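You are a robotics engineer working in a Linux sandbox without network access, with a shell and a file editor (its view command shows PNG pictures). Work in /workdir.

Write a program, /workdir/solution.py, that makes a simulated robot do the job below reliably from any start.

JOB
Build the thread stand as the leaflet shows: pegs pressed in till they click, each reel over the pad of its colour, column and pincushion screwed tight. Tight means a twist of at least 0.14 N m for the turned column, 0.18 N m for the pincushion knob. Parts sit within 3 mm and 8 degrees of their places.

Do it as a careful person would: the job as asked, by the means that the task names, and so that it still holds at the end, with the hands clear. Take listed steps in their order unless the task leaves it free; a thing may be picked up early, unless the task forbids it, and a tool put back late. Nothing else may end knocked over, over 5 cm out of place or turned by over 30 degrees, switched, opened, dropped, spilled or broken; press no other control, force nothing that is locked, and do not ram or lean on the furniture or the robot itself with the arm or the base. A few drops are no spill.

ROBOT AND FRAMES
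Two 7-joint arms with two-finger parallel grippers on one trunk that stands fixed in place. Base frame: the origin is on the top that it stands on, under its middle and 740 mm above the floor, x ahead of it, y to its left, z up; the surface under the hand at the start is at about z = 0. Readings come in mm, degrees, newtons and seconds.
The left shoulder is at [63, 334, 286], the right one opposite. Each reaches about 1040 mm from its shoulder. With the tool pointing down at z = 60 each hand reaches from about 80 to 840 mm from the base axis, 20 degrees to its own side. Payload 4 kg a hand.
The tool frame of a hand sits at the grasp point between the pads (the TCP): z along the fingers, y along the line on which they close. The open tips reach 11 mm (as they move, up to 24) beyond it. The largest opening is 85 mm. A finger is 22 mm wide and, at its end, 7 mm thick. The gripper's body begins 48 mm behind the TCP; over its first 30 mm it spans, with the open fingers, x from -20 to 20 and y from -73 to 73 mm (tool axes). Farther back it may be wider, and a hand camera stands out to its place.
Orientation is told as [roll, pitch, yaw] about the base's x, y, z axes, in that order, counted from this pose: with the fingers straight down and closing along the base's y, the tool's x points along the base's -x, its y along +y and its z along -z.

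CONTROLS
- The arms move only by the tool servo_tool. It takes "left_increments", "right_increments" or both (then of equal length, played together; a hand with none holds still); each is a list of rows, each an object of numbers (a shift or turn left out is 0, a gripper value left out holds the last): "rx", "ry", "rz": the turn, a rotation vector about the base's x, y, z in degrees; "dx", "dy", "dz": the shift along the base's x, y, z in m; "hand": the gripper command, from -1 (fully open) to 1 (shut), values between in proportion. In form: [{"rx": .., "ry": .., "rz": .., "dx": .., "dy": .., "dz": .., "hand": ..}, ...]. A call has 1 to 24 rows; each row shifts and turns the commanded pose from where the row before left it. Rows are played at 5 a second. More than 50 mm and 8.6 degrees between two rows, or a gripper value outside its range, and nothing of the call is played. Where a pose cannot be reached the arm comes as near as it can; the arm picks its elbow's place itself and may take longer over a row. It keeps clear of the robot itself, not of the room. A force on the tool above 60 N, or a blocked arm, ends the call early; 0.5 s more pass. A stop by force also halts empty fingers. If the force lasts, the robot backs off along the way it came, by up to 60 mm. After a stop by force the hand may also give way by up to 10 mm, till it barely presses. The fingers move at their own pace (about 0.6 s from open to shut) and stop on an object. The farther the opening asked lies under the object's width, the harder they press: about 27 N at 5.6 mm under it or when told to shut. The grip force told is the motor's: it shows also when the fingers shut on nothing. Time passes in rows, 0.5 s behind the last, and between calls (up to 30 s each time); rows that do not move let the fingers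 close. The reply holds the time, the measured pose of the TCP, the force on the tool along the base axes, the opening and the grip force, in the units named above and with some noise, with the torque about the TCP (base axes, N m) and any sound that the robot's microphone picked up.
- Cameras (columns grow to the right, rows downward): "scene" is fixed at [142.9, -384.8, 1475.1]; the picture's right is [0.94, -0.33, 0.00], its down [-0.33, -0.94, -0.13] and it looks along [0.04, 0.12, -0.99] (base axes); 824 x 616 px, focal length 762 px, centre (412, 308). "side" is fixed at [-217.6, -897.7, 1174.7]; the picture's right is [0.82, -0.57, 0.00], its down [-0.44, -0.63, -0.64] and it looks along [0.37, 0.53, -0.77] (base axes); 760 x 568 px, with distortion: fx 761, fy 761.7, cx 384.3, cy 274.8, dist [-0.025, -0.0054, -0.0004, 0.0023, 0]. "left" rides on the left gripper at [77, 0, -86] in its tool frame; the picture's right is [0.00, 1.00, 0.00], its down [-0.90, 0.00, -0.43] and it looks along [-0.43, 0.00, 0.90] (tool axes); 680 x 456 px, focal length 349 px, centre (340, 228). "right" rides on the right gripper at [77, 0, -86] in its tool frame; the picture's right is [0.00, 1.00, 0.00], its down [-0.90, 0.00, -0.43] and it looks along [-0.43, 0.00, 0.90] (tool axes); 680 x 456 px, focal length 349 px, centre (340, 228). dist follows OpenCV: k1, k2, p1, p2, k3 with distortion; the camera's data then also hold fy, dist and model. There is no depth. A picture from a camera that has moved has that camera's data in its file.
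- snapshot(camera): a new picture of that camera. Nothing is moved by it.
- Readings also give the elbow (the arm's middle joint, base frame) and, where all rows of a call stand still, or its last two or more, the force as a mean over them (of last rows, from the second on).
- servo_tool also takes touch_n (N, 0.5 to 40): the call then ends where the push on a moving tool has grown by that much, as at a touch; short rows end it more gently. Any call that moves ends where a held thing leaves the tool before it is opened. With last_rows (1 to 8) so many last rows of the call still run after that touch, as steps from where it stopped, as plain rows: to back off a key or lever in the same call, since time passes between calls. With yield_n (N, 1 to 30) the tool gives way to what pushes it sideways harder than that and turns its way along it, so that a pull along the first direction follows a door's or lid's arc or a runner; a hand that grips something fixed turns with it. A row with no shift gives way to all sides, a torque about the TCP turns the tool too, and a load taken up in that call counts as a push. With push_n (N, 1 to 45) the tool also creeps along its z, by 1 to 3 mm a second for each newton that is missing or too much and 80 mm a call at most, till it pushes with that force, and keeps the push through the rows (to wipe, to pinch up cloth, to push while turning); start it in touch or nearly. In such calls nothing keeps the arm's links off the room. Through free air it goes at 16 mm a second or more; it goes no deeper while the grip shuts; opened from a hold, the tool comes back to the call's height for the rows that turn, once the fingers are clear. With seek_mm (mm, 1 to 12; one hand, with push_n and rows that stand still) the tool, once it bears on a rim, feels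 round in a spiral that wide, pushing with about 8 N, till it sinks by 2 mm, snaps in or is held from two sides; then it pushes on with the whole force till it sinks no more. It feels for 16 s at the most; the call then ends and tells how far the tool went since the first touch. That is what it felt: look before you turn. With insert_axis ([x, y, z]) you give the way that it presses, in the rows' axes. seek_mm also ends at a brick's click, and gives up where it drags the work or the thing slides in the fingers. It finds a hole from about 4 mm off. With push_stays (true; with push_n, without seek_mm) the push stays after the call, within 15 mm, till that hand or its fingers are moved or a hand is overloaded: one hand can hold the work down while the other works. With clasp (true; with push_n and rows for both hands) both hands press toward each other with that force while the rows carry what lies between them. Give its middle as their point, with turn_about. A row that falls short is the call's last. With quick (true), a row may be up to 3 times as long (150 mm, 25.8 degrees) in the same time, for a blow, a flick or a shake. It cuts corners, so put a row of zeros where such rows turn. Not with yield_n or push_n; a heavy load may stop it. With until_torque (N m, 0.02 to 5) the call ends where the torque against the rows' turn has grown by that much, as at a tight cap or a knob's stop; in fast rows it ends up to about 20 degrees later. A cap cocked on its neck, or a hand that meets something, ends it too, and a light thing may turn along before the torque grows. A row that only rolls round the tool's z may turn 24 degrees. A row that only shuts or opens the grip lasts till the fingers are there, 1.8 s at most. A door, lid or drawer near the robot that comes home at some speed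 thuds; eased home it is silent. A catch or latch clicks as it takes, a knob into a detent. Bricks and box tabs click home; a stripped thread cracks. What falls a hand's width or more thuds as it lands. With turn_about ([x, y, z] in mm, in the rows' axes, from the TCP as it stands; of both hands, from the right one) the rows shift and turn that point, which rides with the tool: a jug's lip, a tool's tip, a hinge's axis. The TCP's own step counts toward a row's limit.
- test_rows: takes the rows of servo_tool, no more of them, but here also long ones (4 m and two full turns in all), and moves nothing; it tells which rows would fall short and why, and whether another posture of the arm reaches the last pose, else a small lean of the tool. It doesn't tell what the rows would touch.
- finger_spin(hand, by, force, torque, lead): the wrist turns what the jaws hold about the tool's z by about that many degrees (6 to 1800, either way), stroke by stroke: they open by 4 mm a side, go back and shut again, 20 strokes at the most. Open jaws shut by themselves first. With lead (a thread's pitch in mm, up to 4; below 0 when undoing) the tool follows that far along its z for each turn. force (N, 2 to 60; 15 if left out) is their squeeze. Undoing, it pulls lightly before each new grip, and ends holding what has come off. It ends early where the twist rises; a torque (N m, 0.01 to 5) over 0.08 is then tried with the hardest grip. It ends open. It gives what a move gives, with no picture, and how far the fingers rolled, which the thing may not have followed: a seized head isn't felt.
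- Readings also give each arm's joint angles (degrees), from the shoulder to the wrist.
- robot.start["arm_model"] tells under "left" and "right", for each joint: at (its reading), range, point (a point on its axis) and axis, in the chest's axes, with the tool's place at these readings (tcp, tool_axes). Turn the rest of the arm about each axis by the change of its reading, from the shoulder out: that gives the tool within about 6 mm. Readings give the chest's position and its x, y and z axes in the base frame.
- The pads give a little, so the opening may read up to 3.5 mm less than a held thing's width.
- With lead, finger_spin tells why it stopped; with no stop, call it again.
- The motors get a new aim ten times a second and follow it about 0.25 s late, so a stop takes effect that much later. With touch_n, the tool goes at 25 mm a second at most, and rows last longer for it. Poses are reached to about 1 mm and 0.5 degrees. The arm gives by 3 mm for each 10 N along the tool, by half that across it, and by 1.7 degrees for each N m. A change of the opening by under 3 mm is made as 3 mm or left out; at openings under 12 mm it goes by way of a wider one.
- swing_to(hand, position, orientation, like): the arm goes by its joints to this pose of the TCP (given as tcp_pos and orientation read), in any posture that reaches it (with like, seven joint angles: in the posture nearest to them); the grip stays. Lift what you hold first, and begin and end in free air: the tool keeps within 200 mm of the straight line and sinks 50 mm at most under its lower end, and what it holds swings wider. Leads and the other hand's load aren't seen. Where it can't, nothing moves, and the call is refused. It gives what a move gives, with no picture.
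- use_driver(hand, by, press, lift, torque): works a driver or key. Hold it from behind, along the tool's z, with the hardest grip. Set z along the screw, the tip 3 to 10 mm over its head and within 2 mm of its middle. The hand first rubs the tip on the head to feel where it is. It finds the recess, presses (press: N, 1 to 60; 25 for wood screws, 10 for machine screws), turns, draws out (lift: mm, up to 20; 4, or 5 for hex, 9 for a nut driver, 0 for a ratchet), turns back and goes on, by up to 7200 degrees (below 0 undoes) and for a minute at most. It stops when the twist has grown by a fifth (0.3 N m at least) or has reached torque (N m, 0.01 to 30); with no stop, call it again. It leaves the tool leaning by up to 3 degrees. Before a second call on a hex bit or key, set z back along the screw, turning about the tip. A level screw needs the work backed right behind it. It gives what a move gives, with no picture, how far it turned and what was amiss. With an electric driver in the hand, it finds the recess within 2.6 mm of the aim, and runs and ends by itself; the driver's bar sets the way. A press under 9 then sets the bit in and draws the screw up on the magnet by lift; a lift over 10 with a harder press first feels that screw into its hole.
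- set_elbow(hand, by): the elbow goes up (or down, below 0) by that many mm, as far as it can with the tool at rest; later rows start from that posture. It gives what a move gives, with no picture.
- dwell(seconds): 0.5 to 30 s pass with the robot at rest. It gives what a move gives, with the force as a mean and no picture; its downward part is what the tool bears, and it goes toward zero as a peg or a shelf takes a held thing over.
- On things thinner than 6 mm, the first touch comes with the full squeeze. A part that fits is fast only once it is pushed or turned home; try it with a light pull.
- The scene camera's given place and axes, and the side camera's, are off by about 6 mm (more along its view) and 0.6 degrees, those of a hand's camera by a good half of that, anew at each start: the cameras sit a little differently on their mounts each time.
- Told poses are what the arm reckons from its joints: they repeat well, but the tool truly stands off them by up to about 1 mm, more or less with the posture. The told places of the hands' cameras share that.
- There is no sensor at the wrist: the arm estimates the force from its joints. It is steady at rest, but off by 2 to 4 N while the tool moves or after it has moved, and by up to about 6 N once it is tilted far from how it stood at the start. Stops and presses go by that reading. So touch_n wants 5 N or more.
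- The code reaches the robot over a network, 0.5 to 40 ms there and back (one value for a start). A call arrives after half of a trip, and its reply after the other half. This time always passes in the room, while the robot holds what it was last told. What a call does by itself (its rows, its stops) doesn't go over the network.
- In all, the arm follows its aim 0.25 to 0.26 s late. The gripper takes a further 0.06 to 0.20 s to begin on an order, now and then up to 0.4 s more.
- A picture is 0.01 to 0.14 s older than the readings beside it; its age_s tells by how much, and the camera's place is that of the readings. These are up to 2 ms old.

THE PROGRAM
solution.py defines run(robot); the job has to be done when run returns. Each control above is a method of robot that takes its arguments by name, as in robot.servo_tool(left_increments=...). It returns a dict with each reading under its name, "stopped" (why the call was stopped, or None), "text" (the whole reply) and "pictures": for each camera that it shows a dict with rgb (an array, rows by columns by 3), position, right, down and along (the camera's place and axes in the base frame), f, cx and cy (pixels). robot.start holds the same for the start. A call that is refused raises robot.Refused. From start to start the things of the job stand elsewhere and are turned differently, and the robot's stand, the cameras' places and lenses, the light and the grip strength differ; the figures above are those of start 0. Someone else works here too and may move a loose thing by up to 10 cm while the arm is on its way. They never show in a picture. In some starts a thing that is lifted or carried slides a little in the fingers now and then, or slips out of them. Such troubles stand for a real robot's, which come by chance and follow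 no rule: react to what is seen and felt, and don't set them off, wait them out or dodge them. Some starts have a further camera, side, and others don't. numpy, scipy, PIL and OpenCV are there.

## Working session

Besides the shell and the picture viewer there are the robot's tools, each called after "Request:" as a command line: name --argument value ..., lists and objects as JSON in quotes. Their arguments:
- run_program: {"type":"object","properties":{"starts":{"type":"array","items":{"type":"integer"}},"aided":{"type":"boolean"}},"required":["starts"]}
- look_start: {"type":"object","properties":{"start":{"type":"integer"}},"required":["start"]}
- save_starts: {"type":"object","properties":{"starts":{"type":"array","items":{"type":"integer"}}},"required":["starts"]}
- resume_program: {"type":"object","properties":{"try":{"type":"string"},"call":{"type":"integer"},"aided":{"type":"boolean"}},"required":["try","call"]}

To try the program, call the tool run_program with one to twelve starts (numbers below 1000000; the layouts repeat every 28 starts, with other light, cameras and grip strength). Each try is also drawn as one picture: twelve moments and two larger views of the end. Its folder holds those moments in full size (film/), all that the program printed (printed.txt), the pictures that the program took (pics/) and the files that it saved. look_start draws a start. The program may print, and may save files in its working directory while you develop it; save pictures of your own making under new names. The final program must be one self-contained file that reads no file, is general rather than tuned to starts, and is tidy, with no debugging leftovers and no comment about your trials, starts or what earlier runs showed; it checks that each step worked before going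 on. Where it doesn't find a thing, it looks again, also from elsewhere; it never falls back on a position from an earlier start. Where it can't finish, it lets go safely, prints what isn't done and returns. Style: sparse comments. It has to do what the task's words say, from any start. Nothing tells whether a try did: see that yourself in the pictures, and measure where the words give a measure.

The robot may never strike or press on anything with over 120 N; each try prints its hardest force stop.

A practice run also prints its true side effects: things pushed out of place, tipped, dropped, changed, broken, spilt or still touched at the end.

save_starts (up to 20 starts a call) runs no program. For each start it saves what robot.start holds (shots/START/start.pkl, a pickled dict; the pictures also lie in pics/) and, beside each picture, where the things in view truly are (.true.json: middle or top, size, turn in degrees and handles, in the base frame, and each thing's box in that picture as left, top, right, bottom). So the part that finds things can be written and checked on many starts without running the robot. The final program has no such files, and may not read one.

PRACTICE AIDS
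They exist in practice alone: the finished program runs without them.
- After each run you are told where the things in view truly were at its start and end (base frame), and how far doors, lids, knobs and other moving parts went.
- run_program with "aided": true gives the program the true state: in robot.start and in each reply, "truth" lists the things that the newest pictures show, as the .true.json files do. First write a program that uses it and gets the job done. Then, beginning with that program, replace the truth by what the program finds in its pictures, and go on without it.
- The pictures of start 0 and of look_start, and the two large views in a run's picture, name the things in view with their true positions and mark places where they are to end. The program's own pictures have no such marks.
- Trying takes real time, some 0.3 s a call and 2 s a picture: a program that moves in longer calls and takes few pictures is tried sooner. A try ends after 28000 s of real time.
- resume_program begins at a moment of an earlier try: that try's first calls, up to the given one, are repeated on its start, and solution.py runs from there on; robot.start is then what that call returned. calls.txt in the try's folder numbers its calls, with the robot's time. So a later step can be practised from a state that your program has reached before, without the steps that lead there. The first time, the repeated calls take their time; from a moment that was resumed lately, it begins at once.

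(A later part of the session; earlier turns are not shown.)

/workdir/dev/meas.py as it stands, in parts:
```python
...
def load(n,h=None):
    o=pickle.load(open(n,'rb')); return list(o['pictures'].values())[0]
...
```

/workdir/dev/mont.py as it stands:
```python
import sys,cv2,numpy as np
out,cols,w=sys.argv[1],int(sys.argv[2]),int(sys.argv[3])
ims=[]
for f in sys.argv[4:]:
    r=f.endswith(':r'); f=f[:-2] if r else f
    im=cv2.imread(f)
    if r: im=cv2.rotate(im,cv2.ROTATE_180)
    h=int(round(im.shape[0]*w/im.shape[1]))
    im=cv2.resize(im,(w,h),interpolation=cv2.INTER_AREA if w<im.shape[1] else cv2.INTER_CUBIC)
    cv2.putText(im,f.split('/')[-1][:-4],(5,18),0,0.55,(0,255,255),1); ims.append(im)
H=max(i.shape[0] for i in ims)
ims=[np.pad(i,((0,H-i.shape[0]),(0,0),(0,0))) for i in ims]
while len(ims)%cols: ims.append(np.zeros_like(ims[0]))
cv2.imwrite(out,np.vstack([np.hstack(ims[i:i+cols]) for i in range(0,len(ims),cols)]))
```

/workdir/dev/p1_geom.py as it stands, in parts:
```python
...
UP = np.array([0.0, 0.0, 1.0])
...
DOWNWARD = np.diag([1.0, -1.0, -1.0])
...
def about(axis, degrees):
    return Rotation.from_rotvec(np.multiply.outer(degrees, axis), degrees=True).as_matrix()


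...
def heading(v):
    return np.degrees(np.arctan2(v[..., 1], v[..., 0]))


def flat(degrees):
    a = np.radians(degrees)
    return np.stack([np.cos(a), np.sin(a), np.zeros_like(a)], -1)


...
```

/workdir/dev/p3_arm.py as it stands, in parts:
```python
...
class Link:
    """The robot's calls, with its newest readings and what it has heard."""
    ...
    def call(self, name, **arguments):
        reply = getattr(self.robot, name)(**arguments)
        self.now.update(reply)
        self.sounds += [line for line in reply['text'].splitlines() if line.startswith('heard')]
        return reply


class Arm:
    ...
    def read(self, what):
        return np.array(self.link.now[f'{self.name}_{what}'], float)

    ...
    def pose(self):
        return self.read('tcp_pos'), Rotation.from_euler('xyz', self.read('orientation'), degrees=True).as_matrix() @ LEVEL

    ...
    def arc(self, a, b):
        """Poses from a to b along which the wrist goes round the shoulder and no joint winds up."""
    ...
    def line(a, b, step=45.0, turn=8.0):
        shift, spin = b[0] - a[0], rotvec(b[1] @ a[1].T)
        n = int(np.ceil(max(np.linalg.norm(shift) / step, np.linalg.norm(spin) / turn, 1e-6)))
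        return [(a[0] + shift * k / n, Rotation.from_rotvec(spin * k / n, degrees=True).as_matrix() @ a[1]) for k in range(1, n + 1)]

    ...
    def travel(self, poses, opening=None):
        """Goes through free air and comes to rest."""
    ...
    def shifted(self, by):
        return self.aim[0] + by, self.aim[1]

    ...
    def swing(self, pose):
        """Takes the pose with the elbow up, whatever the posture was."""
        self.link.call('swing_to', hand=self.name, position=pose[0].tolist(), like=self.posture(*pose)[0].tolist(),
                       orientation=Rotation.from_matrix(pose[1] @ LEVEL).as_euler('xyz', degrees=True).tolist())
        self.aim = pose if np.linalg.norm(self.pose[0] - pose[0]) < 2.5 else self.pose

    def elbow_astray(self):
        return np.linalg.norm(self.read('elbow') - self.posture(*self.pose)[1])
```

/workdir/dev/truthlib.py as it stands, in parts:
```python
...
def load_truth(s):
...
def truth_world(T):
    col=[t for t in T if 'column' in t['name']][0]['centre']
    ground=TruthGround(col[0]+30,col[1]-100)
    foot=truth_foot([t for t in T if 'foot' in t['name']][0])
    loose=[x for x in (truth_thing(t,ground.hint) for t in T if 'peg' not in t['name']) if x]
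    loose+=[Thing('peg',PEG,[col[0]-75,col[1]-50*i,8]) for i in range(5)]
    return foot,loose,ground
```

```bash
cd /workdir; python3 dev/mont.py my/m1.png 2 800 shots/9/pics/000_scene.png shots/9/pics/000_left.png runs/003_start9/leaf.png runs/003_start9/foot_top.png; cat shots/9/pics/000_scene.true.json | head -c 3000
```

```text
{"time_s": 0.0, "things": [{"name": "thread stand foot", "centre": [297.0, -69.0, 18.0], "size": [156.0, 156.0, 35.0], "yaw": -84.0, "tilt": 0, "foot_top_z": [0.0, 35.0], "box": [308, 247, 435, 373]}, {"name": "red cotton reel", "centre": [415.0, 126.0, 31.0], "size": [32.0, 32.0, 46.0], "yaw": -25.0, "tilt": 0, "foot_top_z": [8.0, 54.0], "box": [181, 226, 215, 262]}, {"name": "yellow cotton reel", "centre": [151.0, 241.0, 23.0], "size": [32.0, 32.0, 46.0], "yaw": 99.0, "tilt": 0, "foot_top_z": [0.0, 46.0], "box": [113, 461, 153, 491]}, {"name": "green cotton reel", "centre": [367.0, 195.0, 31.0], "size": [32.0, 32.0, 46.0], "yaw": 147.0, "tilt": 0, "foot_top_z": [8.0, 54.0], "box": [128, 274, 166, 309]}, {"name": "blue cotton reel", "centre": [151.0, 108.0, 23.0], "size": [32.0, 32.0, 46.0], "yaw": -80.0, "tilt": 0, "foot_top_z": [0.0, 46.0], "box": [229, 438, 263, 468]}, {"name": "white cotton reel", "centre": [206.0, 196.0, 31.0], "size": [32.0, 32.0, 46.0], "yaw": 57.0, "tilt": 0, "foot_top_z": [8.0, 54.0], "box": [144, 406, 182, 437]}, {"name": "pin dish", "centre": [315.0, -408.0, 16.0], "size": [96.0, 96.0, 16.0], "yaw": -90.0, "tilt": 0, "foot_top_z": [8.0, 24.0], "box": [593, 207, 671, 282]}, {"name": "wooden peg", "centre": [225.0, -230.0, 42.0], "size": [8.0, 8.0, 68.0], "yaw": -90.0, "tilt": 0, "foot_top_z": [8.0, 76.0], "box": [508, 325, 521, 342]}, {"name": "wooden peg", "centre": [225.0, -280.0, 42.0], "size": [8.0, 8.0, 68.0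], "yaw": -90.0, "tilt": 0, "foot_top_z": [8.0, 76.0], "box": [548, 317, 563, 334]}, {"name": "wooden peg", "centre": [225.0, -330.0, 42.0], "size": [8.0, 8.0, 68.0], "yaw": -90.0, "tilt": 0, "foot_top_z": [8.0, 76.0], "box": [588, 309, 605, 326]}, {"name": "wooden peg", "centre": [225.0, -380.0, 42.0], "size": [8.0, 8.0, 68.0], "yaw": -90.0, "tilt": 0, "foot_top_z": [8.0, 76.0], "box": [627, 301, 646, 318]}, {"name": "wooden peg", "centre": [225.0, -430.0, 42.0], "size": [8.0, 8.0, 68.0], "yaw": -90.0, "tilt": 0, "foot_top_z": [8.0, 76.0], "box": [667, 297, 678, 310]}, {"name": "turned column", "centre": [300.0, -230.0, 63.0], "size": [25.0, 25.0, 109.0], "yaw": -90.0, "tilt": 0, "foot_top_z": [8.0, 117.0], "box": [488, 253, 516, 292]}, {"name": "pincushion knob", "centre": [373.0, -274.0, 33.0], "size": [47.0, 46.0, 50.0], "yaw": -179.0, "tilt": 0, "foot_top_z": [8.0, 58.0], "box": [503, 195, 541, 234]}, {"name": "thread stand board", "centre": [330.0, -330.0, 12.0], "size": [270.0, 260.0, 24.0], "yaw": -90.0, "tilt": 0, "foot_top_z": [0.0, 24.0], "box": [444, 135, 684, 366]}, {"name": "thread stand leaflet", "centre": [589.0, -50.0, 133.0], "size": [420.0, 193.0, 265.0], "yaw": -92.0, "tilt": 0, "foot_top_z": [0.0, 265.0], "box": [133, 0, 485, 194]}]}
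```

View /workdir/my/m1.png

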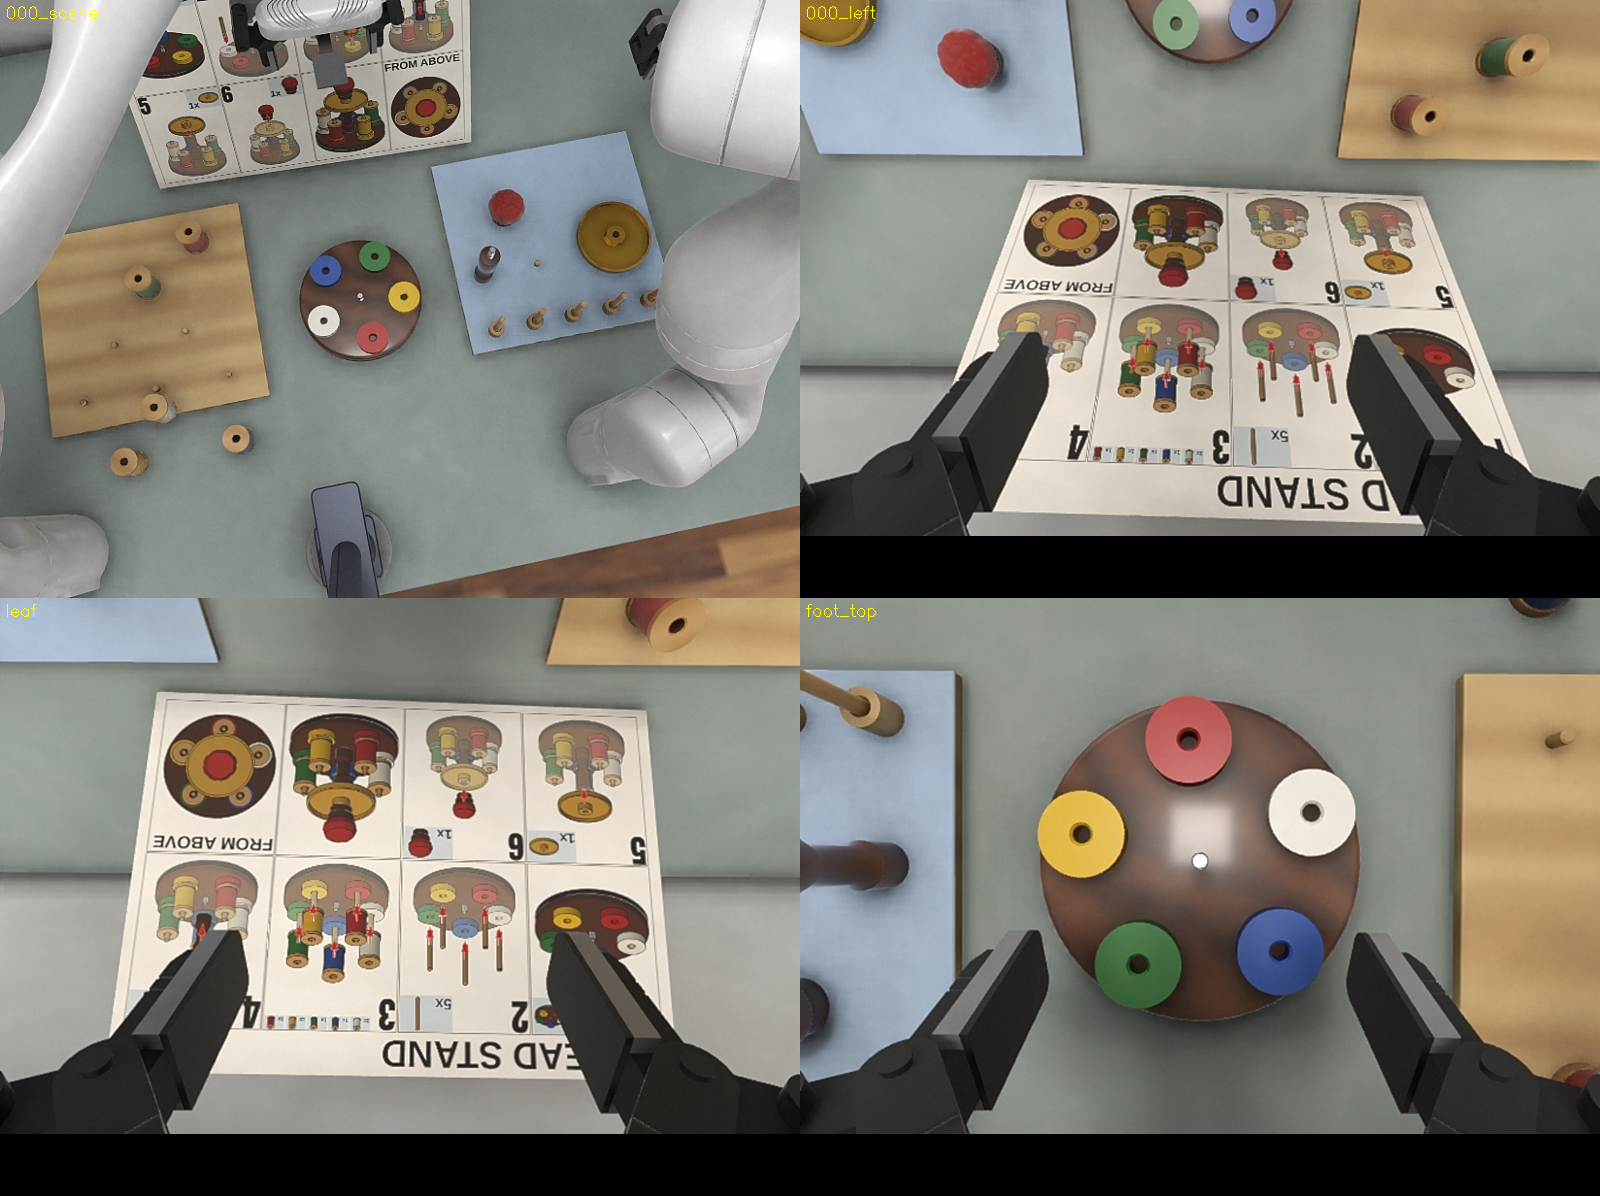

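```bash
cd /workdir; ls runs/004_start9/pics | head -30; head -20 runs/004_start9/calls.txt | cut -c1-200; python3 -c "
import pickle
o=pickle.load(open('runs/004_start9/d_over.pkl','rb'))
print(o.keys()); print(o['text']); print({k:(v if k!='rgb' else v.shape) for k,v in o['pictures']['left'].items()})
s=pickle.load(open('shots/9/start.pkl','rb')); print(s.keys()); print(s['arm_model']['left'])
"; python3 dev/mont.py my/m1.png 3 600 runs/004_start9/{a_pre,b_at,c_held,d_over,e_done}.png runs/005_start9/b_col.png runs/006_start9/{a_dish,c_dish,b_knob}.png
```

```text
000_left.json
000_left.png
000_right.json
000_right.png
000_scene.json
000_scene.png
000_side.json
000_side.png
008_left.json
008_left.png
011_left.json
011_left.png
015_left.json
015_left.png
019_left.json
019_left.png
040_left.json
040_left.png
043_left.json
043_left.png
1 8.0 s swing_to
2 17.8 s swing_to
3 17.8 s test_rows
4 17.9 s test_rows
5 20.2 s servo_tool
6 20.2 s snapshot
7 21.5 s servo_tool
8 22.3 s servo_tool
9 22.3 s snapshot
10 23.4 s servo_tool
11 24.7 s servo_tool
12 24.8 s snapshot
13 26.1 s servo_tool
14 27.2 s servo_tool
15 27.9 s servo_tool
16 28.0 s snapshot
17 29.1 s servo_tool
18 30.2 s servo_tool
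19 31.3 s servo_tool
20 32.5 s servo_tool
dict_keys(['stopped', 'text', 'taken', 'truth', 'pictures'])
taken
{'position': array([ 241.7, -152.9,  188.6]), 'right': array([-1.    ,  0.002 , -0.0015]), 'down': array([0.0012, 0.903 , 0.4297]), 'along': array([ 0.0023,  0.4297, -0.903 ]), 'f': 349.0, 'cx': 340.0, 'cy': 228.0, 'age_s': 0.028, 'rgb': (456, 680, 3)}
dict_keys(['stopped', 'text', 'time_s', 'left_tcp_pos', 'left_orientation', 'left_ft_force', 'left_torque', 'left_width', 'left_grasp_force', 'left_joint angles', 'left_elbow', 'right_tcp_pos', 'right_orientation', 'right_ft_force', 'right_torque', 'right_width', 'right_grasp_force', 'right_joint angles', 'right_elbow', 'chest position', 'chest axes', 'pictures', 'arm_model'])
{'at': [47.29, 36.95, 3.94, 45.37, -2.4, 97.72, 135.51], 'range': [[-175.0, 175.0], [-126.0, 126.0], [-175.0, 175.0], [2.0, 145.0], [-175.0, 175.0], [-117.0, 117.0], [-175.0, 175.0]], 'point': [[60.0, 330.0, -128.3], [63.9, 333.6, 0.0], [154.4, 245.1, 168.2], [235.7, 147.6, 336.0], [378.7, -1.7, 363.9], [453.5, -75.3, 378.1], [453.4, -75.5, 210.7]], 'axis': [[0.0, 0.0, -1.0], [0.7348, 0.6783, 0.0], [0.4077, -0.4417, 0.7992], [0.6958, 0.7171, 0.0413], [0.7073, -0.694, 0.1347], [0.7004, 0.7138, -0.0001], [0.0002, -0.0003, -1.0]], 'slides': [False, False, False, False, False, False, False], 'tcp': [453.5, -75.5, 68.6], 'tool_axes': [[-1.0, -0.0005, -0.0002], [-0.0005, 1.0, -0.0003], [0.0002, -0.0003, -1.0]]}
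```

View /workdir/my/m1.png

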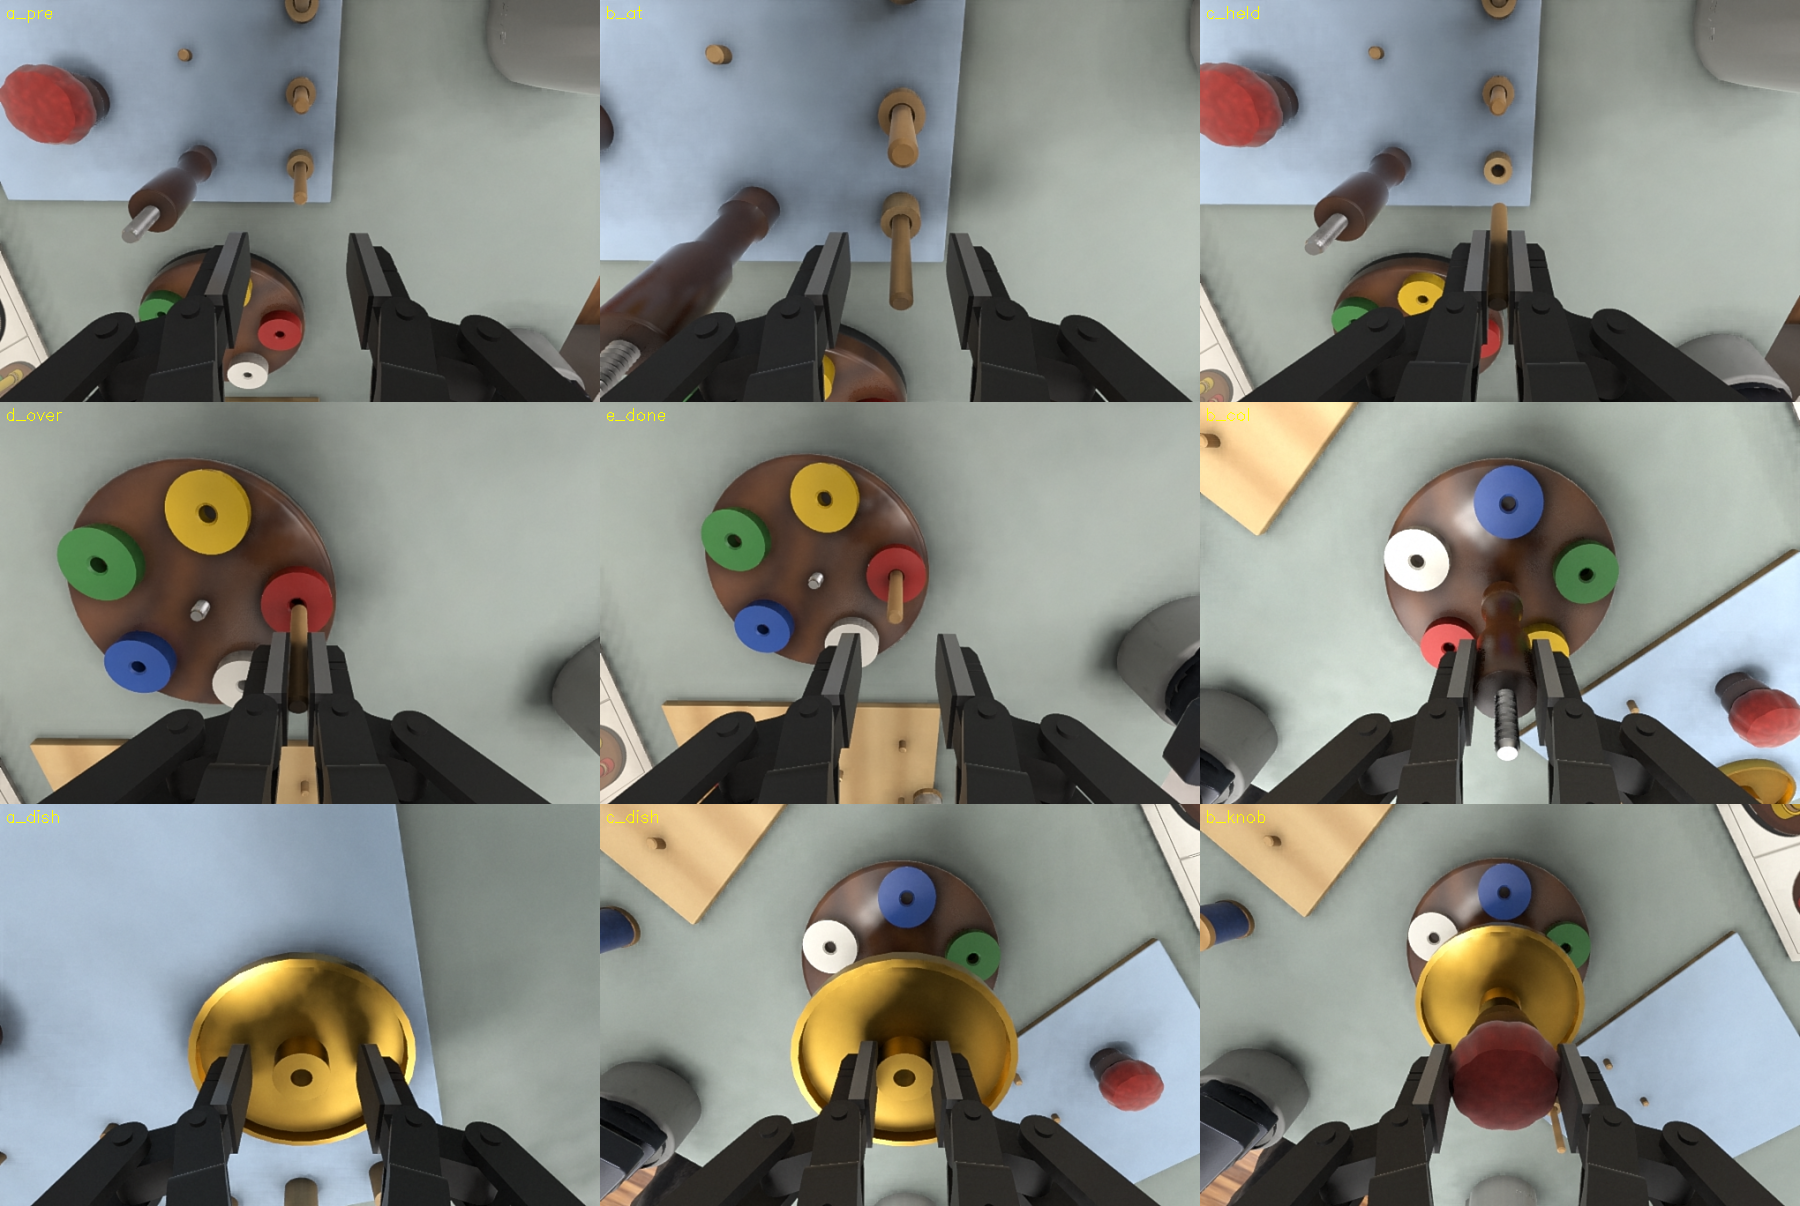

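```bash
cd /workdir/dev; cat > t0.py <<'E'
import json,pickle
exec(open('p1_geom.py').read()+open('p3_arm.py').read()+open('p4_plan.py').read())
exec(open('truthlib.py').read())
np.set_printoptions(precision=0,suppress=True,linewidth=200)
class R: pass
for s in range(40):
    r=R(); r.start=st=pickle.load(open(f'../shots/{s}/start.pkl','rb')); L=Link(r); arms=[Arm(L,'left'),Arm(L,'right')]
    T=load_truth(s); foot,loose,g=truth_world(T)
    lf=[t for t in T if 'leaflet' in t['name']]
    print(s,'b',np.array(g.b[0]),'foot',foot.base[:2],'leaf',lf and lf[0]['centre'][:2],*[f"| {a.pose[0]} q{a.read('joint angles')} ast{a.elbow_astray():.0f}" for a in arms], st['chest position'][2], sorted(st['pictures']))
E
python3 t0.py
```

```text
0 b [ 330. -430.] foot [ 358. -145.] leaf [612.0, -169.0] | [542. -37. 326.] q[ 38.  45.   4.  36.  -2.  99. 144.] ast1 | [ 419. -450.  350.] q[  32.   14.   65.   90.  -13.   84. -146.] ast79 285.7 ['left', 'right', 'scene', 'side']
1 b [280. -80.] foot [267. 189.] leaf [565.0, 157.0] | [452. 438. 325.] q[   7.   14.   29.   88.   -7.   79. -157.] ast34 | [376. -13. 279.] q[ 44.  20.  -2.  86.   1.  73. 134.] ast9 285.8 ['left', 'right', 'scene', 'side']
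2 b [ 330. -330.] foot [292. -70.] leaf [603.0, -21.0] | [537. -82. 306.] q[ 37.  51. -16.  29.  12. 101. 135.] ast28 | [ 387. -382.  330.] q[107. -41.  70. 100.  38.  95. 140.] ast277 285.9 ['left', 'right', 'scene', 'side']
3 b [ 330. -130.] foot [299. 135.] leaf [589.0, 220.0] | [424. 179. 318.] q[  2.  14. -26.  90.   6.  77. 151.] ast41 | [ 436. -146.  314.] q[ -2.  20. -40.  86.  13.  79. 142.] ast72 285.8 ['left', 'right', 'scene', 'side']
4 b [ 280. -280.] foot [220. -20.] leaf [531.0, 81.0] | [540. -60. 299.] q[ 34.  48. -16.  37.  11.  97. 136.] ast31 | [ 402. -577.  313.] q[ -19.   16.   23.   87.   -6.   78. -137.] ast29 285.7 ['left', 'right', 'scene', 'side']
5 b [ 330. -430.] foot [ 339. -171.] leaf [596.0, -88.0] | [538. -78. 294.] q[ 42.  49.   4.  34.  -3.  98. 141.] ast1 | [ 441. -549.  290.] q[  -8.   20.   32.   87.  -11.   76. -140.] ast51 285.9 ['left', 'right', 'scene', 'side']
6 b [ 280. -380.] foot [ 281. -112.] leaf [539.0, -82.0] | [542. -34. 285.] q[ 33.  44. -11.  45.   8.  91. 139.] ast28 | [ 442. -497.  264.] q[   7.   20.   42.   96.  -14.   70. -142.] ast68 285.8 ['left', 'right', 'scene', 'side']
7 b [ 280. -380.] foot [ 275. -112.] leaf [557.0, -145.0] | [374. -36. 247.] q[ 45.  27.  -7.  83.   3.  70. 128.] ast20 | [ 372. -474.  353.] q[   1.    4.   28.   94.   -2.   82. -152.] ast8 285.7 ['left', 'right', 'scene', 'side']
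8 b [ 330. -430.] foot [ 354. -163.] leaf [592.0, -95.0] | [540. -60. 314.] q[ 35.  48. -16.  33.  12. 100. 137.] ast30 | [ 441. -620.  278.] q[ -27.   25.   16.   81.   -7.   76. -136.] ast27 285.9 ['left', 'right', 'scene', 'side']
9 b [ 330. -330.] foot [297. -69.] leaf [589.0, -50.0] | [453. -75. 354.] q[ 47.  37.   4.  45.  -2.  98. 136.] ast1 | [ 429. -456.  247.] q[  23.   20.   57.  102.  -18.   68. -141.] ast95 285.6 ['left', 'right', 'scene', 'side']
10 b [230. -30.] foot [232. 253.] leaf [484.0, 240.0] | [365. 459. 334.] q[  -9.    3.   15.   99.   -1.   79. -156.] ast1 | [374.  37. 295.] q[ 50.  25.   2.  77.  -1.  78. 131.] ast3 285.8 ['left', 'right', 'scene', 'side']
11 b [ 280. -380.] foot [ 267. -110.] leaf [548.0, -94.0] | [544. -16. 280.] q[ 30.  42. -12.  50.   8.  88. 140.] ast31 | [ 368. -531.  348.] q[  -9.    8.   28.   91.   -4.   82. -142.] ast18 285.8 ['left', 'right', 'scene', 'side']
12 b [ 330. -430.] foot [ 357. -144.] leaf [587.0, -214.0] | [453. -78. 339.] q[ 50.  37.  10.  48.  -6.  95. 137.] ast12 | [ 416. -462.  271.] q[   9.   13.   37.  101.   -8.   69. -150.] ast43 285.7 ['left', 'right', 'scene', 'side']
13 b [ 330. -430.] foot [ 331. -185.] leaf [593.0, -155.0] | [376. -17. 267.] q[ 45.  24.  -4.  83.   2.  73. 131.] ast13 | [ 401. -623.  297.] q[ -34.   20.   10.   84.   -3.   77. -136.] ast11 285.9 ['left', 'right', 'scene', 'side']
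14 b [ 280. -480.] foot [ 280. -217.] leaf [557.0, -210.0] | [376. -14. 261.] q[ 42.  24.  -7.  85.   3.  71. 130.] ast20 | [ 169. -663.  321.] q[ -46.    6.   29.   98.   -3.   77. -104.] ast15 285.9 ['left', 'right', 'scene', 'side']
15 b [ 330. -330.] foot [303. -75.] leaf [591.0, -180.0] | [543.  16. 304.] q[ 29.  39.  -9.  52.   6.  90. 144.] ast24 | [ 191. -644.  285.] q[-105.   10.  -43.  103.    7.   70. -120.] ast45 285.7 ['left', 'right', 'scene', 'side']
16 b [280. -80.] foot [254. 206.] leaf [543.0, 309.0] | [490. 491. 301.] q[  12.   26.   52.   82.  -20.   81. -140.] ast98 | [376.  -2. 345.] q[ 46.  20.  -0.  75.   0.  85. 134.] ast7 285.8 ['left', 'right', 'scene', 'side']
17 b [ 330. -330.] foot [285. -68.] leaf [586.0, 17.0] | [375. -33. 354.] q[ 49.  23.   0.  68.  -0.  88. 131.] ast4 | [ 422. -464.  300.] q[  26.   17.   61.   96.  -15.   76. -142.] ast87 285.6 ['left', 'right', 'scene', 'side']
18 b [ 280. -280.] foot [223. -23.] leaf [546.0, 69.0] | [542.  34. 326.] q[ 24.  38. -18.  50.  11.  93. 142.] ast39 | [ 395. -374.  335.] q[108. -38.  73.  99.  36.  93. 143.] ast253 285.7 ['left', 'right', 'scene', 'side']
19 b [ 330. -330.] foot [272. -78.] leaf [593.0, -28.0] | [375.  -4. 253.] q[ 48.  23.   2.  87.  -1.  70. 134.] ast3 | [ 378. -390.  337.] q[104. -40.  68. 100.  37.  96. 142.] ast279 285.9 ['left', 'right', 'scene', 'side']
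20 b [ 330. -430.] foot [ 350. -159.] leaf [] | [374. -38. 256.] q[ 45.  26.  -7.  82.   3.  72. 128.] ast20 | [ 475. -570.  249.] q[ -11.   27.   30.   85.  -14.   72. -138.] ast58 285.9 ['left', 'right', 'scene', 'side']
21 b [ 330. -430.] foot [ 321. -186.] leaf [600.0, -110.0] | [540. -66. 286.] q[ 41.  47.   4.  39.  -3.  94. 142.] ast1 | [ 397. -485.  340.] q[  13.   10.   45.   92.   -7.   81. -147.] ast39 285.6 ['left', 'right', 'scene', 'side']
22 b [ 330. -430.] foot [ 290. -161.] leaf [604.0, -82.0] | [373. -55. 251.] q[ 40.  29. -17.  80.   9.  73. 122.] ast43 | [ 399. -483.  310.] q[  10.   11.   42.   97.   -8.   76. -147.] ast41 285.9 ['left', 'right', 'scene', 'side']
23 b [280. -80.] foot [226. 189.] leaf [547.0, 99.0] | [246. 768. 245.] q[ -54.   26.   20.   86.   -9.   70. -105.] ast36 | [376.  25. 268.] q[ 48.  24.  -0.  82.   0.  73. 132.] ast7 285.7 ['left', 'right', 'scene', 'side']
24 b [230. -30.] foot [236. 235.] leaf [478.0, 319.0] | [479. 580. 248.] q[ -15.   28.   26.   83.  -13.   72. -138.] ast51 | [373.  53. 305.] q[ 50.  26.  -0.  73.   0.  81. 129.] ast7 285.9 ['left', 'right', 'scene', 'side']
25 b [ 330. -330.] foot [291. -71.] leaf [587.0, -61.0] | [373. -49. 271.] q[ 54.  26.   6.  79.  -3.  75. 132.] ast6 | [ 431. -617.  247.] q[ -27.   25.   16.   87.   -7.   69. -136.] ast26 285.8 ['left', 'right', 'scene', 'side']
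26 b [ 330. -430.] foot [ 309. -152.] leaf [589.0, -68.0] | [453. -78. 353.] q[ 49.  37.   8.  45.  -5.  98. 137.] ast8 | [ 430. -491.  339.] q[  14.   16.   51.   88.  -12.   83. -143.] ast68 286.0 ['left', 'right', 'scene', 'side']
27 b [ 330. -330.] foot [303. -74.] leaf [600.0, -107.0] | [542. -33. 314.] q[ 34.  44.  -9.  40.   6.  96. 140.] ast22 | [ 384. -496.  354.] q[   1.    7.   33.   91.   -4.   83. -148.] ast20 286.0 ['left', 'right', 'scene', 'side']
28 b [ 330. -430.] foot [ 358. -145.] leaf [612.0, -169.0] | [540. -65. 299.] q[ 35.  48. -16.  36.  12.  97. 136.] ast31 | [ 379. -439.  322.] q[  54.   18.   95.  101.  -18.   81. -136.] ast133 285.9 ['left', 'right', 'scene', 'side']
29 b [280. -80.] foot [267. 188.] leaf [565.0, 157.0] | [441. 446. 300.] q[  11.   14.   36.   94.   -8.   75. -154.] ast43 | [371. -58. 298.] q[ 34.  16. -10.  90.   3.  74. 136.] ast20 285.7 ['left', 'right', 'scene', 'side']
30 b [ 330. -330.] foot [292. -70.] leaf [603.0, -21.0] | [373. -50. 254.] q[ 40.  29. -18.  80.   9.  73. 122.] ast44 | [ 453. -433.  275.] q[  28.   22.   61.   96.  -20.   74. -144.] ast106 285.9 ['left', 'right', 'scene', 'side']
31 b [ 330. -130.] foot [299. 135.] leaf [589.0, 220.0] | [499. 216. 289.] q[-24.  37. -70.  83.  34.  84. 135.] ast174 | [ 495. -225.  252.] q[-21.  32. -56.  89.  27.  74. 142.] ast135 285.9 ['left', 'right', 'scene', 'side']
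32 b [ 280. -280.] foot [220. -20.] leaf [531.0, 81.0] | [373. -53. 264.] q[ 53.  27.   4.  79.  -2.  74. 131.] ast2 | [ 384. -496.  348.] q[   1.    7.   33.   92.   -4.   82. -148.] ast21 285.9 ['left', 'right', 'scene', 'side']
33 b [ 330. -430.] foot [ 339. -171.] leaf [596.0, -88.0] | [369. -73. 331.] q[ 53.  27.   0.  66.  -0.  86. 128.] ast5 | [ 446. -500.  257.] q[   7.   21.   43.   95.  -15.   70. -140.] ast74 285.8 ['left', 'right', 'scene', 'side']
34 b [ 280. -380.] foot [ 281. -112.] leaf [539.0, -82.0] | [534. -97. 256.] q[ 43.  50.   4.  38.  -3.  92. 140.] ast2 | [ 407. -551.  336.] q[ -10.   14.   30.   86.   -7.   82. -140.] ast35 285.7 ['left', 'right', 'scene', 'side']
35 b [ 280. -380.] foot [ 275. -112.] leaf [557.0, -145.0] | [374. -47. 254.] q[ 39.  28. -18.  80.   9.  72. 122.] ast45 | [ 362. -513.  331.] q[  -4.    6.   31.   96.   -3.   78. -145.] ast15 285.8 ['left', 'right', 'scene', 'side']
36 b [ 330. -430.] foot [ 354. -163.] leaf [592.0, -95.0] | [372. -54. 263.] q[ 55.  27.   7.  79.  -3.  74. 132.] ast9 | [ 452. -602.  278.] q[ -22.   25.   20.   81.   -8.   75. -138.] ast35 286.0 ['left', 'right', 'scene', 'side']
37 b [ 330. -330.] foot [297. -69.] leaf [589.0, -50.0] | [373. -52. 282.] q[ 50.  26.  -0.  77.   0.  77. 129.] ast6 | [ 432. -615.  328.] q[ -21.   22.   26.   76.  -10.   84. -134.] ast40 285.8 ['left', 'right', 'scene', 'side']
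38 b [230. -30.] foot [232. 253.] leaf [484.0, 240.0] | [418. 626. 278.] q[ -34.   22.    8.   84.   -3.   74. -137.] ast10 | [376.   6. 278.] q[ 46.  22.  -1.  84.   0.  74. 133.] ast8 285.6 ['left', 'right', 'scene', 'side']
39 b [ 280. -380.] foot [ 267. -110.] leaf [548.0, -94.0] | [541. -54. 324.] q[ 36.  47.  -9.  32.   7. 101. 139.] ast19 | [ 401. -413.  282.] q[  50.   24.   90.  105.  -25.   76. -135.] ast160 285.9 ['left', 'right', 'scene', 'side']
```

```bash
cd /workdir/dev; df -h /workdir | tail -1; cat > s1.py <<'E'

import pickle
class Log:
    def __init__(s, robot):
        s.r, s.n, s.start, s.Refused, s.shots = robot, 0, robot.start, robot.Refused, []
    def __getattr__(s, name):
        def f(**k):
            o = getattr(s.r, name)(**k); s.n += 1
            return o
        return f

def run(robot):
    np.set_printoptions(precision=1, suppress=True, linewidth=200)
    log = Log(robot); link = Link(log); arms = [Arm(link, 'left'), Arm(link, 'right')]
    truth = {}
    def upright(x, y, z, cam):
        return np.array([x, y, z], float), about(UP, cam) @ DOWNWARD
    def snap(arm, tag):
        o = link.call('snapshot', camera=arm.name)
        for t in o['truth']: truth[t['name']] = t
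        log.shots.append(dict(n=log.n, tag=tag, hand=arm.name, pose=arm.pose, opening=float(arm.read('width')), truth=o['truth'],
                              cam={k: v for k, v in o['pictures'][arm.name].items() if k != 'rgb'}))
        print(link.now['time_s'], arm.name, tag, arm.pose[0], arm.read('joint angles'), 'astray %.0f' % arm.elbow_astray())
    for t in robot.start['truth']: truth[t['name']] = t
    for arm in arms:
        p, R = arm.aim
        arm.travel(arm.line(arm.aim, (np.array([min(p[0], 400), p[1], max(p[2], 330)]), R)))
    for arm in sorted(arms, key=lambda a: -a.side * a.pose[0][1]):
        rest = upright(363, arm.side * 330, 340, 0)
        arm.swing(rest)
        snap(arm, 'A')
    for arm in arms:
        s = arm.side
        rest = upright(363, s * 330, 340, 0)
        by = truth['thread stand board']['centre'][1]
        views = [('C', upright(310, s * 330, 300, 0))]
        if s * (by + (530 if s > 0 else 0)) > 300: views.append(('D', upright(340, s * 520, 340, s * 20)))
        views.append(('B', upright(360, s * 110, 340, -s * 20)))
        foot = np.array(truth['thread stand foot']['centre']) * [1, 1, 0]
        az = heading(foot - arm.shoulder)
        for k, (roll, z, back) in enumerate([(-75, 170, 0), (0, 230, -20), (75, 150, 10)]):
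            views.append((f'F{k}', upright(*(foot - back * flat(az + roll))[:2], z, az + roll)))
        for tag, pose in views:
            try:
                if tag == 'F0':
                    arm.travel(arm.arc(arm.aim, (pose[0] + UP * 100, pose[1])))
                arm.travel(arm.arc(arm.aim, pose))
            except Trouble as e:
                print('trouble', e)
            snap(arm, tag)
        arm.travel(arm.line(arm.aim, arm.shifted(UP * 120)))
        arm.travel(arm.arc(arm.aim, rest))
    pickle.dump(log.shots, open('shots.pkl', 'wb'))
    print('done', link.now['time_s'])
E
cat p1_geom.py p3_arm.py s1.py > ../solution.py
```

```text
/dev/vda        252G  1.8G   80G   3% /
```

Request:
run_program --starts '[2,10,14]' --aided true

```text
start 2: the program ran to its end; ended at 55 s after 34 calls; force stops 0; side effects: none; picture: runs/008_start2/film.png
truly, at the start (base frame, mm): thread stand foot middle [292.0, -70.0, 18.0], turned 73.0 degrees; red cotton reel middle [359.0, 211.0, 31.0], turned -113.0 degrees; yellow cotton reel middle [160.0, 235.0, 23.0], turned 95.0 degrees; green cotton reel middle [377.0, 280.0, 31.0], turned 133.0 degrees; blue cotton reel middle [157.0, 174.0, 15.0], turned 78.0 degrees; white cotton reel middle [164.0, 298.0, 15.0], turned -95.0 degrees; pin dish middle [302.0, -451.0, 16.0], turned -89.0 degrees; wooden peg middle [225.0, -230.0, 42.0], turned -90.0 degrees; wooden peg middle [225.0, -280.0, 42.0], turned -90.0 degrees; wooden peg middle [225.0, -330.0, 42.0], turned -90.0 degrees; wooden peg middle [225.0, -380.0, 42.0], turned -90.0 degrees; wooden peg middle [225.0, -430.0, 42.0], turned -90.0 degrees; turned column middle [300.0, -230.0, 63.0], turned -90.0 degrees; pincushion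 knob middle [391.0, -220.0, 33.0], turned -128.0 degrees; thread stand leaflet middle [603.0, -21.0, 133.0], turned -84.0 degrees; thread stand board middle [330.0, -330.0, 12.0], turned -90.0 degrees
truly, at the end (base frame, mm): thread stand foot middle [292.0, -70.0, 18.0], turned 73.0 degrees; red cotton reel middle [359.0, 211.0, 31.0], turned -113.0 degrees; yellow cotton reel middle [160.0, 235.0, 23.0], turned 95.0 degrees; green cotton reel middle [377.0, 280.0, 31.0], turned 133.0 degrees; blue cotton reel middle [157.0, 174.0, 15.0], turned 78.0 degrees; white cotton reel middle [164.0, 298.0, 15.0], turned -95.0 degrees; pin dish middle [302.0, -451.0, 16.0], turned -89.0 degrees; wooden peg middle [225.0, -230.0, 42.0], turned -90.0 degrees; wooden peg middle [225.0, -280.0, 42.0], turned -90.0 degrees; wooden peg middle [225.0, -330.0, 42.0], turned -90.0 degrees; wooden peg middle [225.0, -380.0, 42.0], turned -90.0 degrees; wooden peg middle [225.0, -430.0, 42.0], turned -90.0 degrees; turned column middle [300.0, -230.0, 63.0], turned -90.0 degrees; pincushion knob middle [391.0, -220.0, 33.0], turned -128.0 degrees; thread stand board middle [330.0, -330.0, 12.0], turned -90.0 degrees; reel board middle [330.0, 200.0, 9.0], turned -90.0 degrees
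10.2 right A [ 363.7 -330.1  340.1] [  8.   -0.9   8.1 101.3   0.2  79.7   0.1] astray 6
17.1 left A [363.2 330.6 340.4] [  7.1  -1.1   7.1 101.5   0.3  79.5  -0.1] astray 6
18.2 left C [310.  330.  300.2] [  7.   -7.1   6.2 114.5   1.   72.5  -1.2] astray 12
20.4 left B [360.  109.5 340. ] [ 26.2   8.9 -11.7  90.8   1.7  80.4 -18. ] astray 17
25.4 left F0 [290.9 -70.1 169.2] [ 38.2  33.2 -33.6  94.4  20.7  59.   56.5] astray 92
28.2 left F1 [302.1 -87.4 230.2] [ 49.5  28.3 -15.9  84.9   7.8  67.9  -6.7] astray 41
30.9 left F2 [281.8 -71.9 149.6] [ 62.7  29.9   2.6  97.6  -1.6  52.6 -74.5] astray 1
36.5 right C [ 309.7 -329.9  300.1] [  8.   -7.1   7.1 114.4   1.   72.6  -1.1] astray 12
38.2 right D [ 339.9 -519.8  340.3] [-9.9  3.6 26.5 96.9 -1.6 80.  16.6] astray 6
41.2 right B [ 360.  -109.4  339.7] [ 30.6   8.9  -6.6  90.8   1.1  80.5 -17.4] astray 12
44.4 right F0 [291.5 -70.9 169.6] [ 42.4  16.2  -6.9 116.1   2.6  47.9 -77.4] astray 17
47.2 right F1 [305.2 -55.3 230.1] [ 30.8  14.5 -21.6 106.1   6.4  60.5  -6.7] astray 37
49.9 right F2 [296.9 -78.3 149.8] [ 20.5  21.6 -33.3 117.4  16.2  45.6  59.6] astray 73
done 55.3

start 10: the program ran to its end; ended at 54 s after 34 calls; force stops 0; side effects: none; picture: runs/008_start10/film.png
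truly, at the start (base frame, mm): thread stand foot middle [232.0, 253.0, 18.0], turned -180.0 degrees; red cotton reel middle [279.0, 529.0, 31.0], turned -8.0 degrees; yellow cotton reel middle [51.0, 611.0, 15.0], turned -97.0 degrees; green cotton reel middle [260.0, 635.0, 31.0], turned -19.0 degrees; blue cotton reel middle [11.0, 534.0, 23.0], turned -46.0 degrees; white cotton reel middle [164.0, 523.0, 31.0], turned 116.0 degrees; pin dish middle [215.0, -108.0, 16.0], turned -90.0 degrees; wooden peg middle [125.0, 70.0, 42.0], turned -90.0 degrees; wooden peg middle [125.0, 20.0, 42.0], turned -90.0 degrees; wooden peg middle [125.0, -30.0, 42.0], turned -90.0 degrees; wooden peg middle [125.0, -80.0, 42.0], turned -90.0 degrees; wooden peg middle [125.0, -130.0, 42.0], turned -90.0 degrees; turned column middle [200.0, 70.0, 63.0], turned -90.0 degrees; pincushion knob middle [229.0, -13.0, 33.0], turned 151.0 degrees; thread stand leaflet middle [484.0, 240.0, 133.0], turned -89.0 degrees; thread stand board middle [230.0, -30.0, 12.0], turned -90.0 degrees
truly, at the end (base frame, mm): thread stand foot middle [232.0, 253.0, 18.0], turned -180.0 degrees; red cotton reel middle [279.0, 529.0, 31.0], turned -8.0 degrees; yellow cotton reel middle [51.0, 611.0, 15.0], turned -97.0 degrees; green cotton reel middle [260.0, 635.0, 31.0], turned -19.0 degrees; blue cotton reel middle [11.0, 534.0, 23.0], turned -46.0 degrees; white cotton reel middle [164.0, 523.0, 31.0], turned 116.0 degrees; pin dish middle [215.0, -108.0, 16.0], turned -90.0 degrees; wooden peg middle [125.0, 70.0, 42.0], turned -90.0 degrees; wooden peg middle [125.0, 20.0, 42.0], turned -90.0 degrees; wooden peg middle [125.0, -30.0, 42.0], turned -90.0 degrees; wooden peg middle [125.0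, -80.0, 42.0], turned -90.0 degrees; wooden peg middle [125.0, -130.0, 42.0], turned -90.0 degrees; turned column middle [200.0, 70.0, 63.0], turned -90.0 degrees; pincushion knob middle [229.0, -13.0, 33.0], turned 151.0 degrees; thread stand leaflet middle [484.0, 240.0, 133.0], turned -89.0 degrees; reel board middle [224.0, 534.0, 9.0], turned -90.0 degrees
10.4 left A [362.8 330.1 340.3] [  1.4  -1.    1.6 101.4   0.   79.4   0. ] astray 6
13.6 right A [411.1 -69.3 338.2] [38.5 17.3  2.8 80.  -0.7 82.7 97.1] astray 1
14.8 left C [309.8 330.  300.1] [  1.1  -7.    1.2 114.4   0.2  72.4  -0.2] astray 6
16.7 left D [339.6 520.5 340.1] [-15.8   3.4  20.2  97.1  -1.2  79.4  16.1] astray 3
trouble the left arm was stopped: stopped in row 7 (left hand): the arm was blocked; the commanded pose is now the measured one
18.6 left B [413.  329.9 339.5] [ 3.5  6.   4.  94.1 -0.2 80.1 -0.6] astray 3
23.3 left F0 [231.1 254.2 170.8] [ 18.3  -4.3  -5.2 140.   -0.2  44.4  75.8] astray 2
26.0 left F1 [248.9 245.9 230.6] [ 10.2  -8.6 -11.6 129.3  -1.8  58.9   3.5] astray 10
28.8 left F2 [224.2 245.9 150.6] [  4.9  -0.7 -21.  142.3  -0.7  38.7 -76.1] astray 2
36.4 right C [ 310.2 -330.   300.9] [ 21.9  -7.9  19.4 114.7   2.5  72.7  -3.2] astray 26
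38.5 right B [ 360.1 -109.4  340.9] [ 41.4   8.3   6.3  91.1  -0.9  80.5 -14.8] astray 1
42.8 right F0 [232.1 253.1 170.3] [ 75.5  46.7   4.6  60.7  -3.5  72.5 -72.6] astray 5
45.6 right F1 [238.5 272.  230.3] [ 69.1  48.9 -11.6  46.2   8.7  85.5  -3.8] astray 29
48.4 right F2 [241.9 248.2 150.6] [ 60.4  50.8 -27.4  61.7  21.9  72.3  63.4] astray 76
done 54.3

start 14: the program ran to its end; ended at 56 s after 36 calls; force stops 0; side effects: none; picture: runs/008_start14/film.png
truly, at the start (base frame, mm): thread stand foot middle [280.0, -217.0, 18.0], turned -5.0 degrees; red cotton reel middle [301.0, -24.0, 31.0], turned 155.0 degrees; yellow cotton reel middle [214.0, 220.0, 16.0], turned 174.0 degrees; green cotton reel middle [240.0, 154.0, 31.0], turned 81.0 degrees; blue cotton reel middle [193.0, -74.0, 31.0], turned 11.0 degrees; white cotton reel middle [97.0, 158.0, 23.0], turned -175.0 degrees; pin dish middle [258.0, -575.0, 16.0], turned 27.0 degrees; wooden peg middle [175.0, -380.0, 42.0], turned -90.0 degrees; wooden peg middle [175.0, -430.0, 42.0], turned -90.0 degrees; wooden peg middle [175.0, -480.0, 42.0], turned -90.0 degrees; wooden peg middle [175.0, -530.0, 42.0], turned -90.0 degrees; wooden peg middle [175.0, -580.0, 42.0], turned -90.0 degrees; turned column middle [250.0, -380.0, 63.0], turned -90.0 degrees; pincushion knob middle [340.0, -433.0, 33.0], turned -139.0 degrees; reel board middle [280.0, 50.0, 9.0], turned -90.0 degrees; thread stand leaflet middle [557.0, -210.0, 133.0], turned -91.0 degrees
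truly, at the end (base frame, mm): thread stand foot middle [280.0, -217.0, 18.0], turned -5.0 degrees; red cotton reel middle [301.0, -24.0, 31.0], turned 155.0 degrees; yellow cotton reel middle [214.0, 220.0, 16.0], turned 174.0 degrees; green cotton reel middle [240.0, 154.0, 31.0], turned 81.0 degrees; blue cotton reel middle [193.0, -74.0, 31.0], turned 11.0 degrees; white cotton reel middle [97.0, 158.0, 23.0], turned -175.0 degrees; pin dish middle [258.0, -575.0, 16.0], turned 27.0 degrees; wooden peg middle [175.0, -380.0, 42.0], turned -90.0 degrees; wooden peg middle [175.0, -430.0, 42.0], turned -90.0 degrees; wooden peg middle [175.0, -480.0, 42.0], turned -90.0 degrees; wooden peg middle [175.0, -530.0, 42.0], turned -90.0 degrees; wooden peg middle [175.0, -580.0, 42.0], turned -90.0 degrees; turned column middle [250.0, -380.0, 63.0], turned -90.0 degrees; pincushion knob middle [340.0, -433.0, 33.0], turned -139.0 degrees; thread stand leaflet middle [557.0, -210.0, 133.0], turned -91.0 degrees; thread stand board middle [280.0, -480.0, 12.0], turned -90.0 degrees
8.0 right A [ 362.5 -330.   339.6] [ -9.4  -0.6  -8.9 101.1  -0.2  79.6   0.5] astray 5
15.2 left A [362.6 330.4 340. ] [ 10.9  -1.4  10.8 101.8   0.4  79.4  -0.2] astray 7
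16.4 left C [309.5 330.2 299.9] [ 10.9  -7.4   9.6 114.7   1.4  72.4  -1.8] astray 15
18.3 left B [359.7 109.9 340.3] [ 29.2   8.6  -8.   91.    1.2  80.3 -17.3] astray 13
23.7 left F0 [ 280.5 -216.7  169.6] [ 53.4  48.3 -31.7  64.7  24.2  73.2  59.7] astray 87
27.3 left F1 [ 285.8 -235.7  229.6] [ 62.4  46.1 -14.8  52.5  11.2  82.5  -6. ] astray 38
30.9 left F2 [ 270.  -218.8  149.2] [ 69.9  45.3   2.1  67.7  -1.6  67.2 -75. ] astray 1
37.6 right C [ 309.5 -330.2  300. ] [-10.   -6.7  -8.3 114.   -1.1  72.6   2. ] astray 3
39.3 right D [ 339.8 -520.1  340. ] [-25.5   3.7   9.8  96.7  -0.8  79.7  15.5] astray 1
42.4 right B [ 359.6 -110.4  339.9] [ 18.2   9.7 -21.5  90.5   3.6  80.6 -19.7] astray 27
46.2 right F0 [ 279.2 -217.1  169.4] [ 12.3   4.6 -15.3 131.7   1.5  44.  -76.4] astray 14
49.0 right F1 [ 298.  -208.2  230.4] [  9.2   0.5 -17.7 121.6   0.3  57.8   0.2] astray 6
51.7 right F2 [ 281.6 -226.5  149.8] [  5.1   7.6 -21.2 134.    4.   39.1  73. ] astray 24
done 56.3
```

```bash
cd /workdir; ls runs
```

```text
003_start9
004_start9
005_start9
006_start9
007_start9
008_start10
008_start14
008_start2
```

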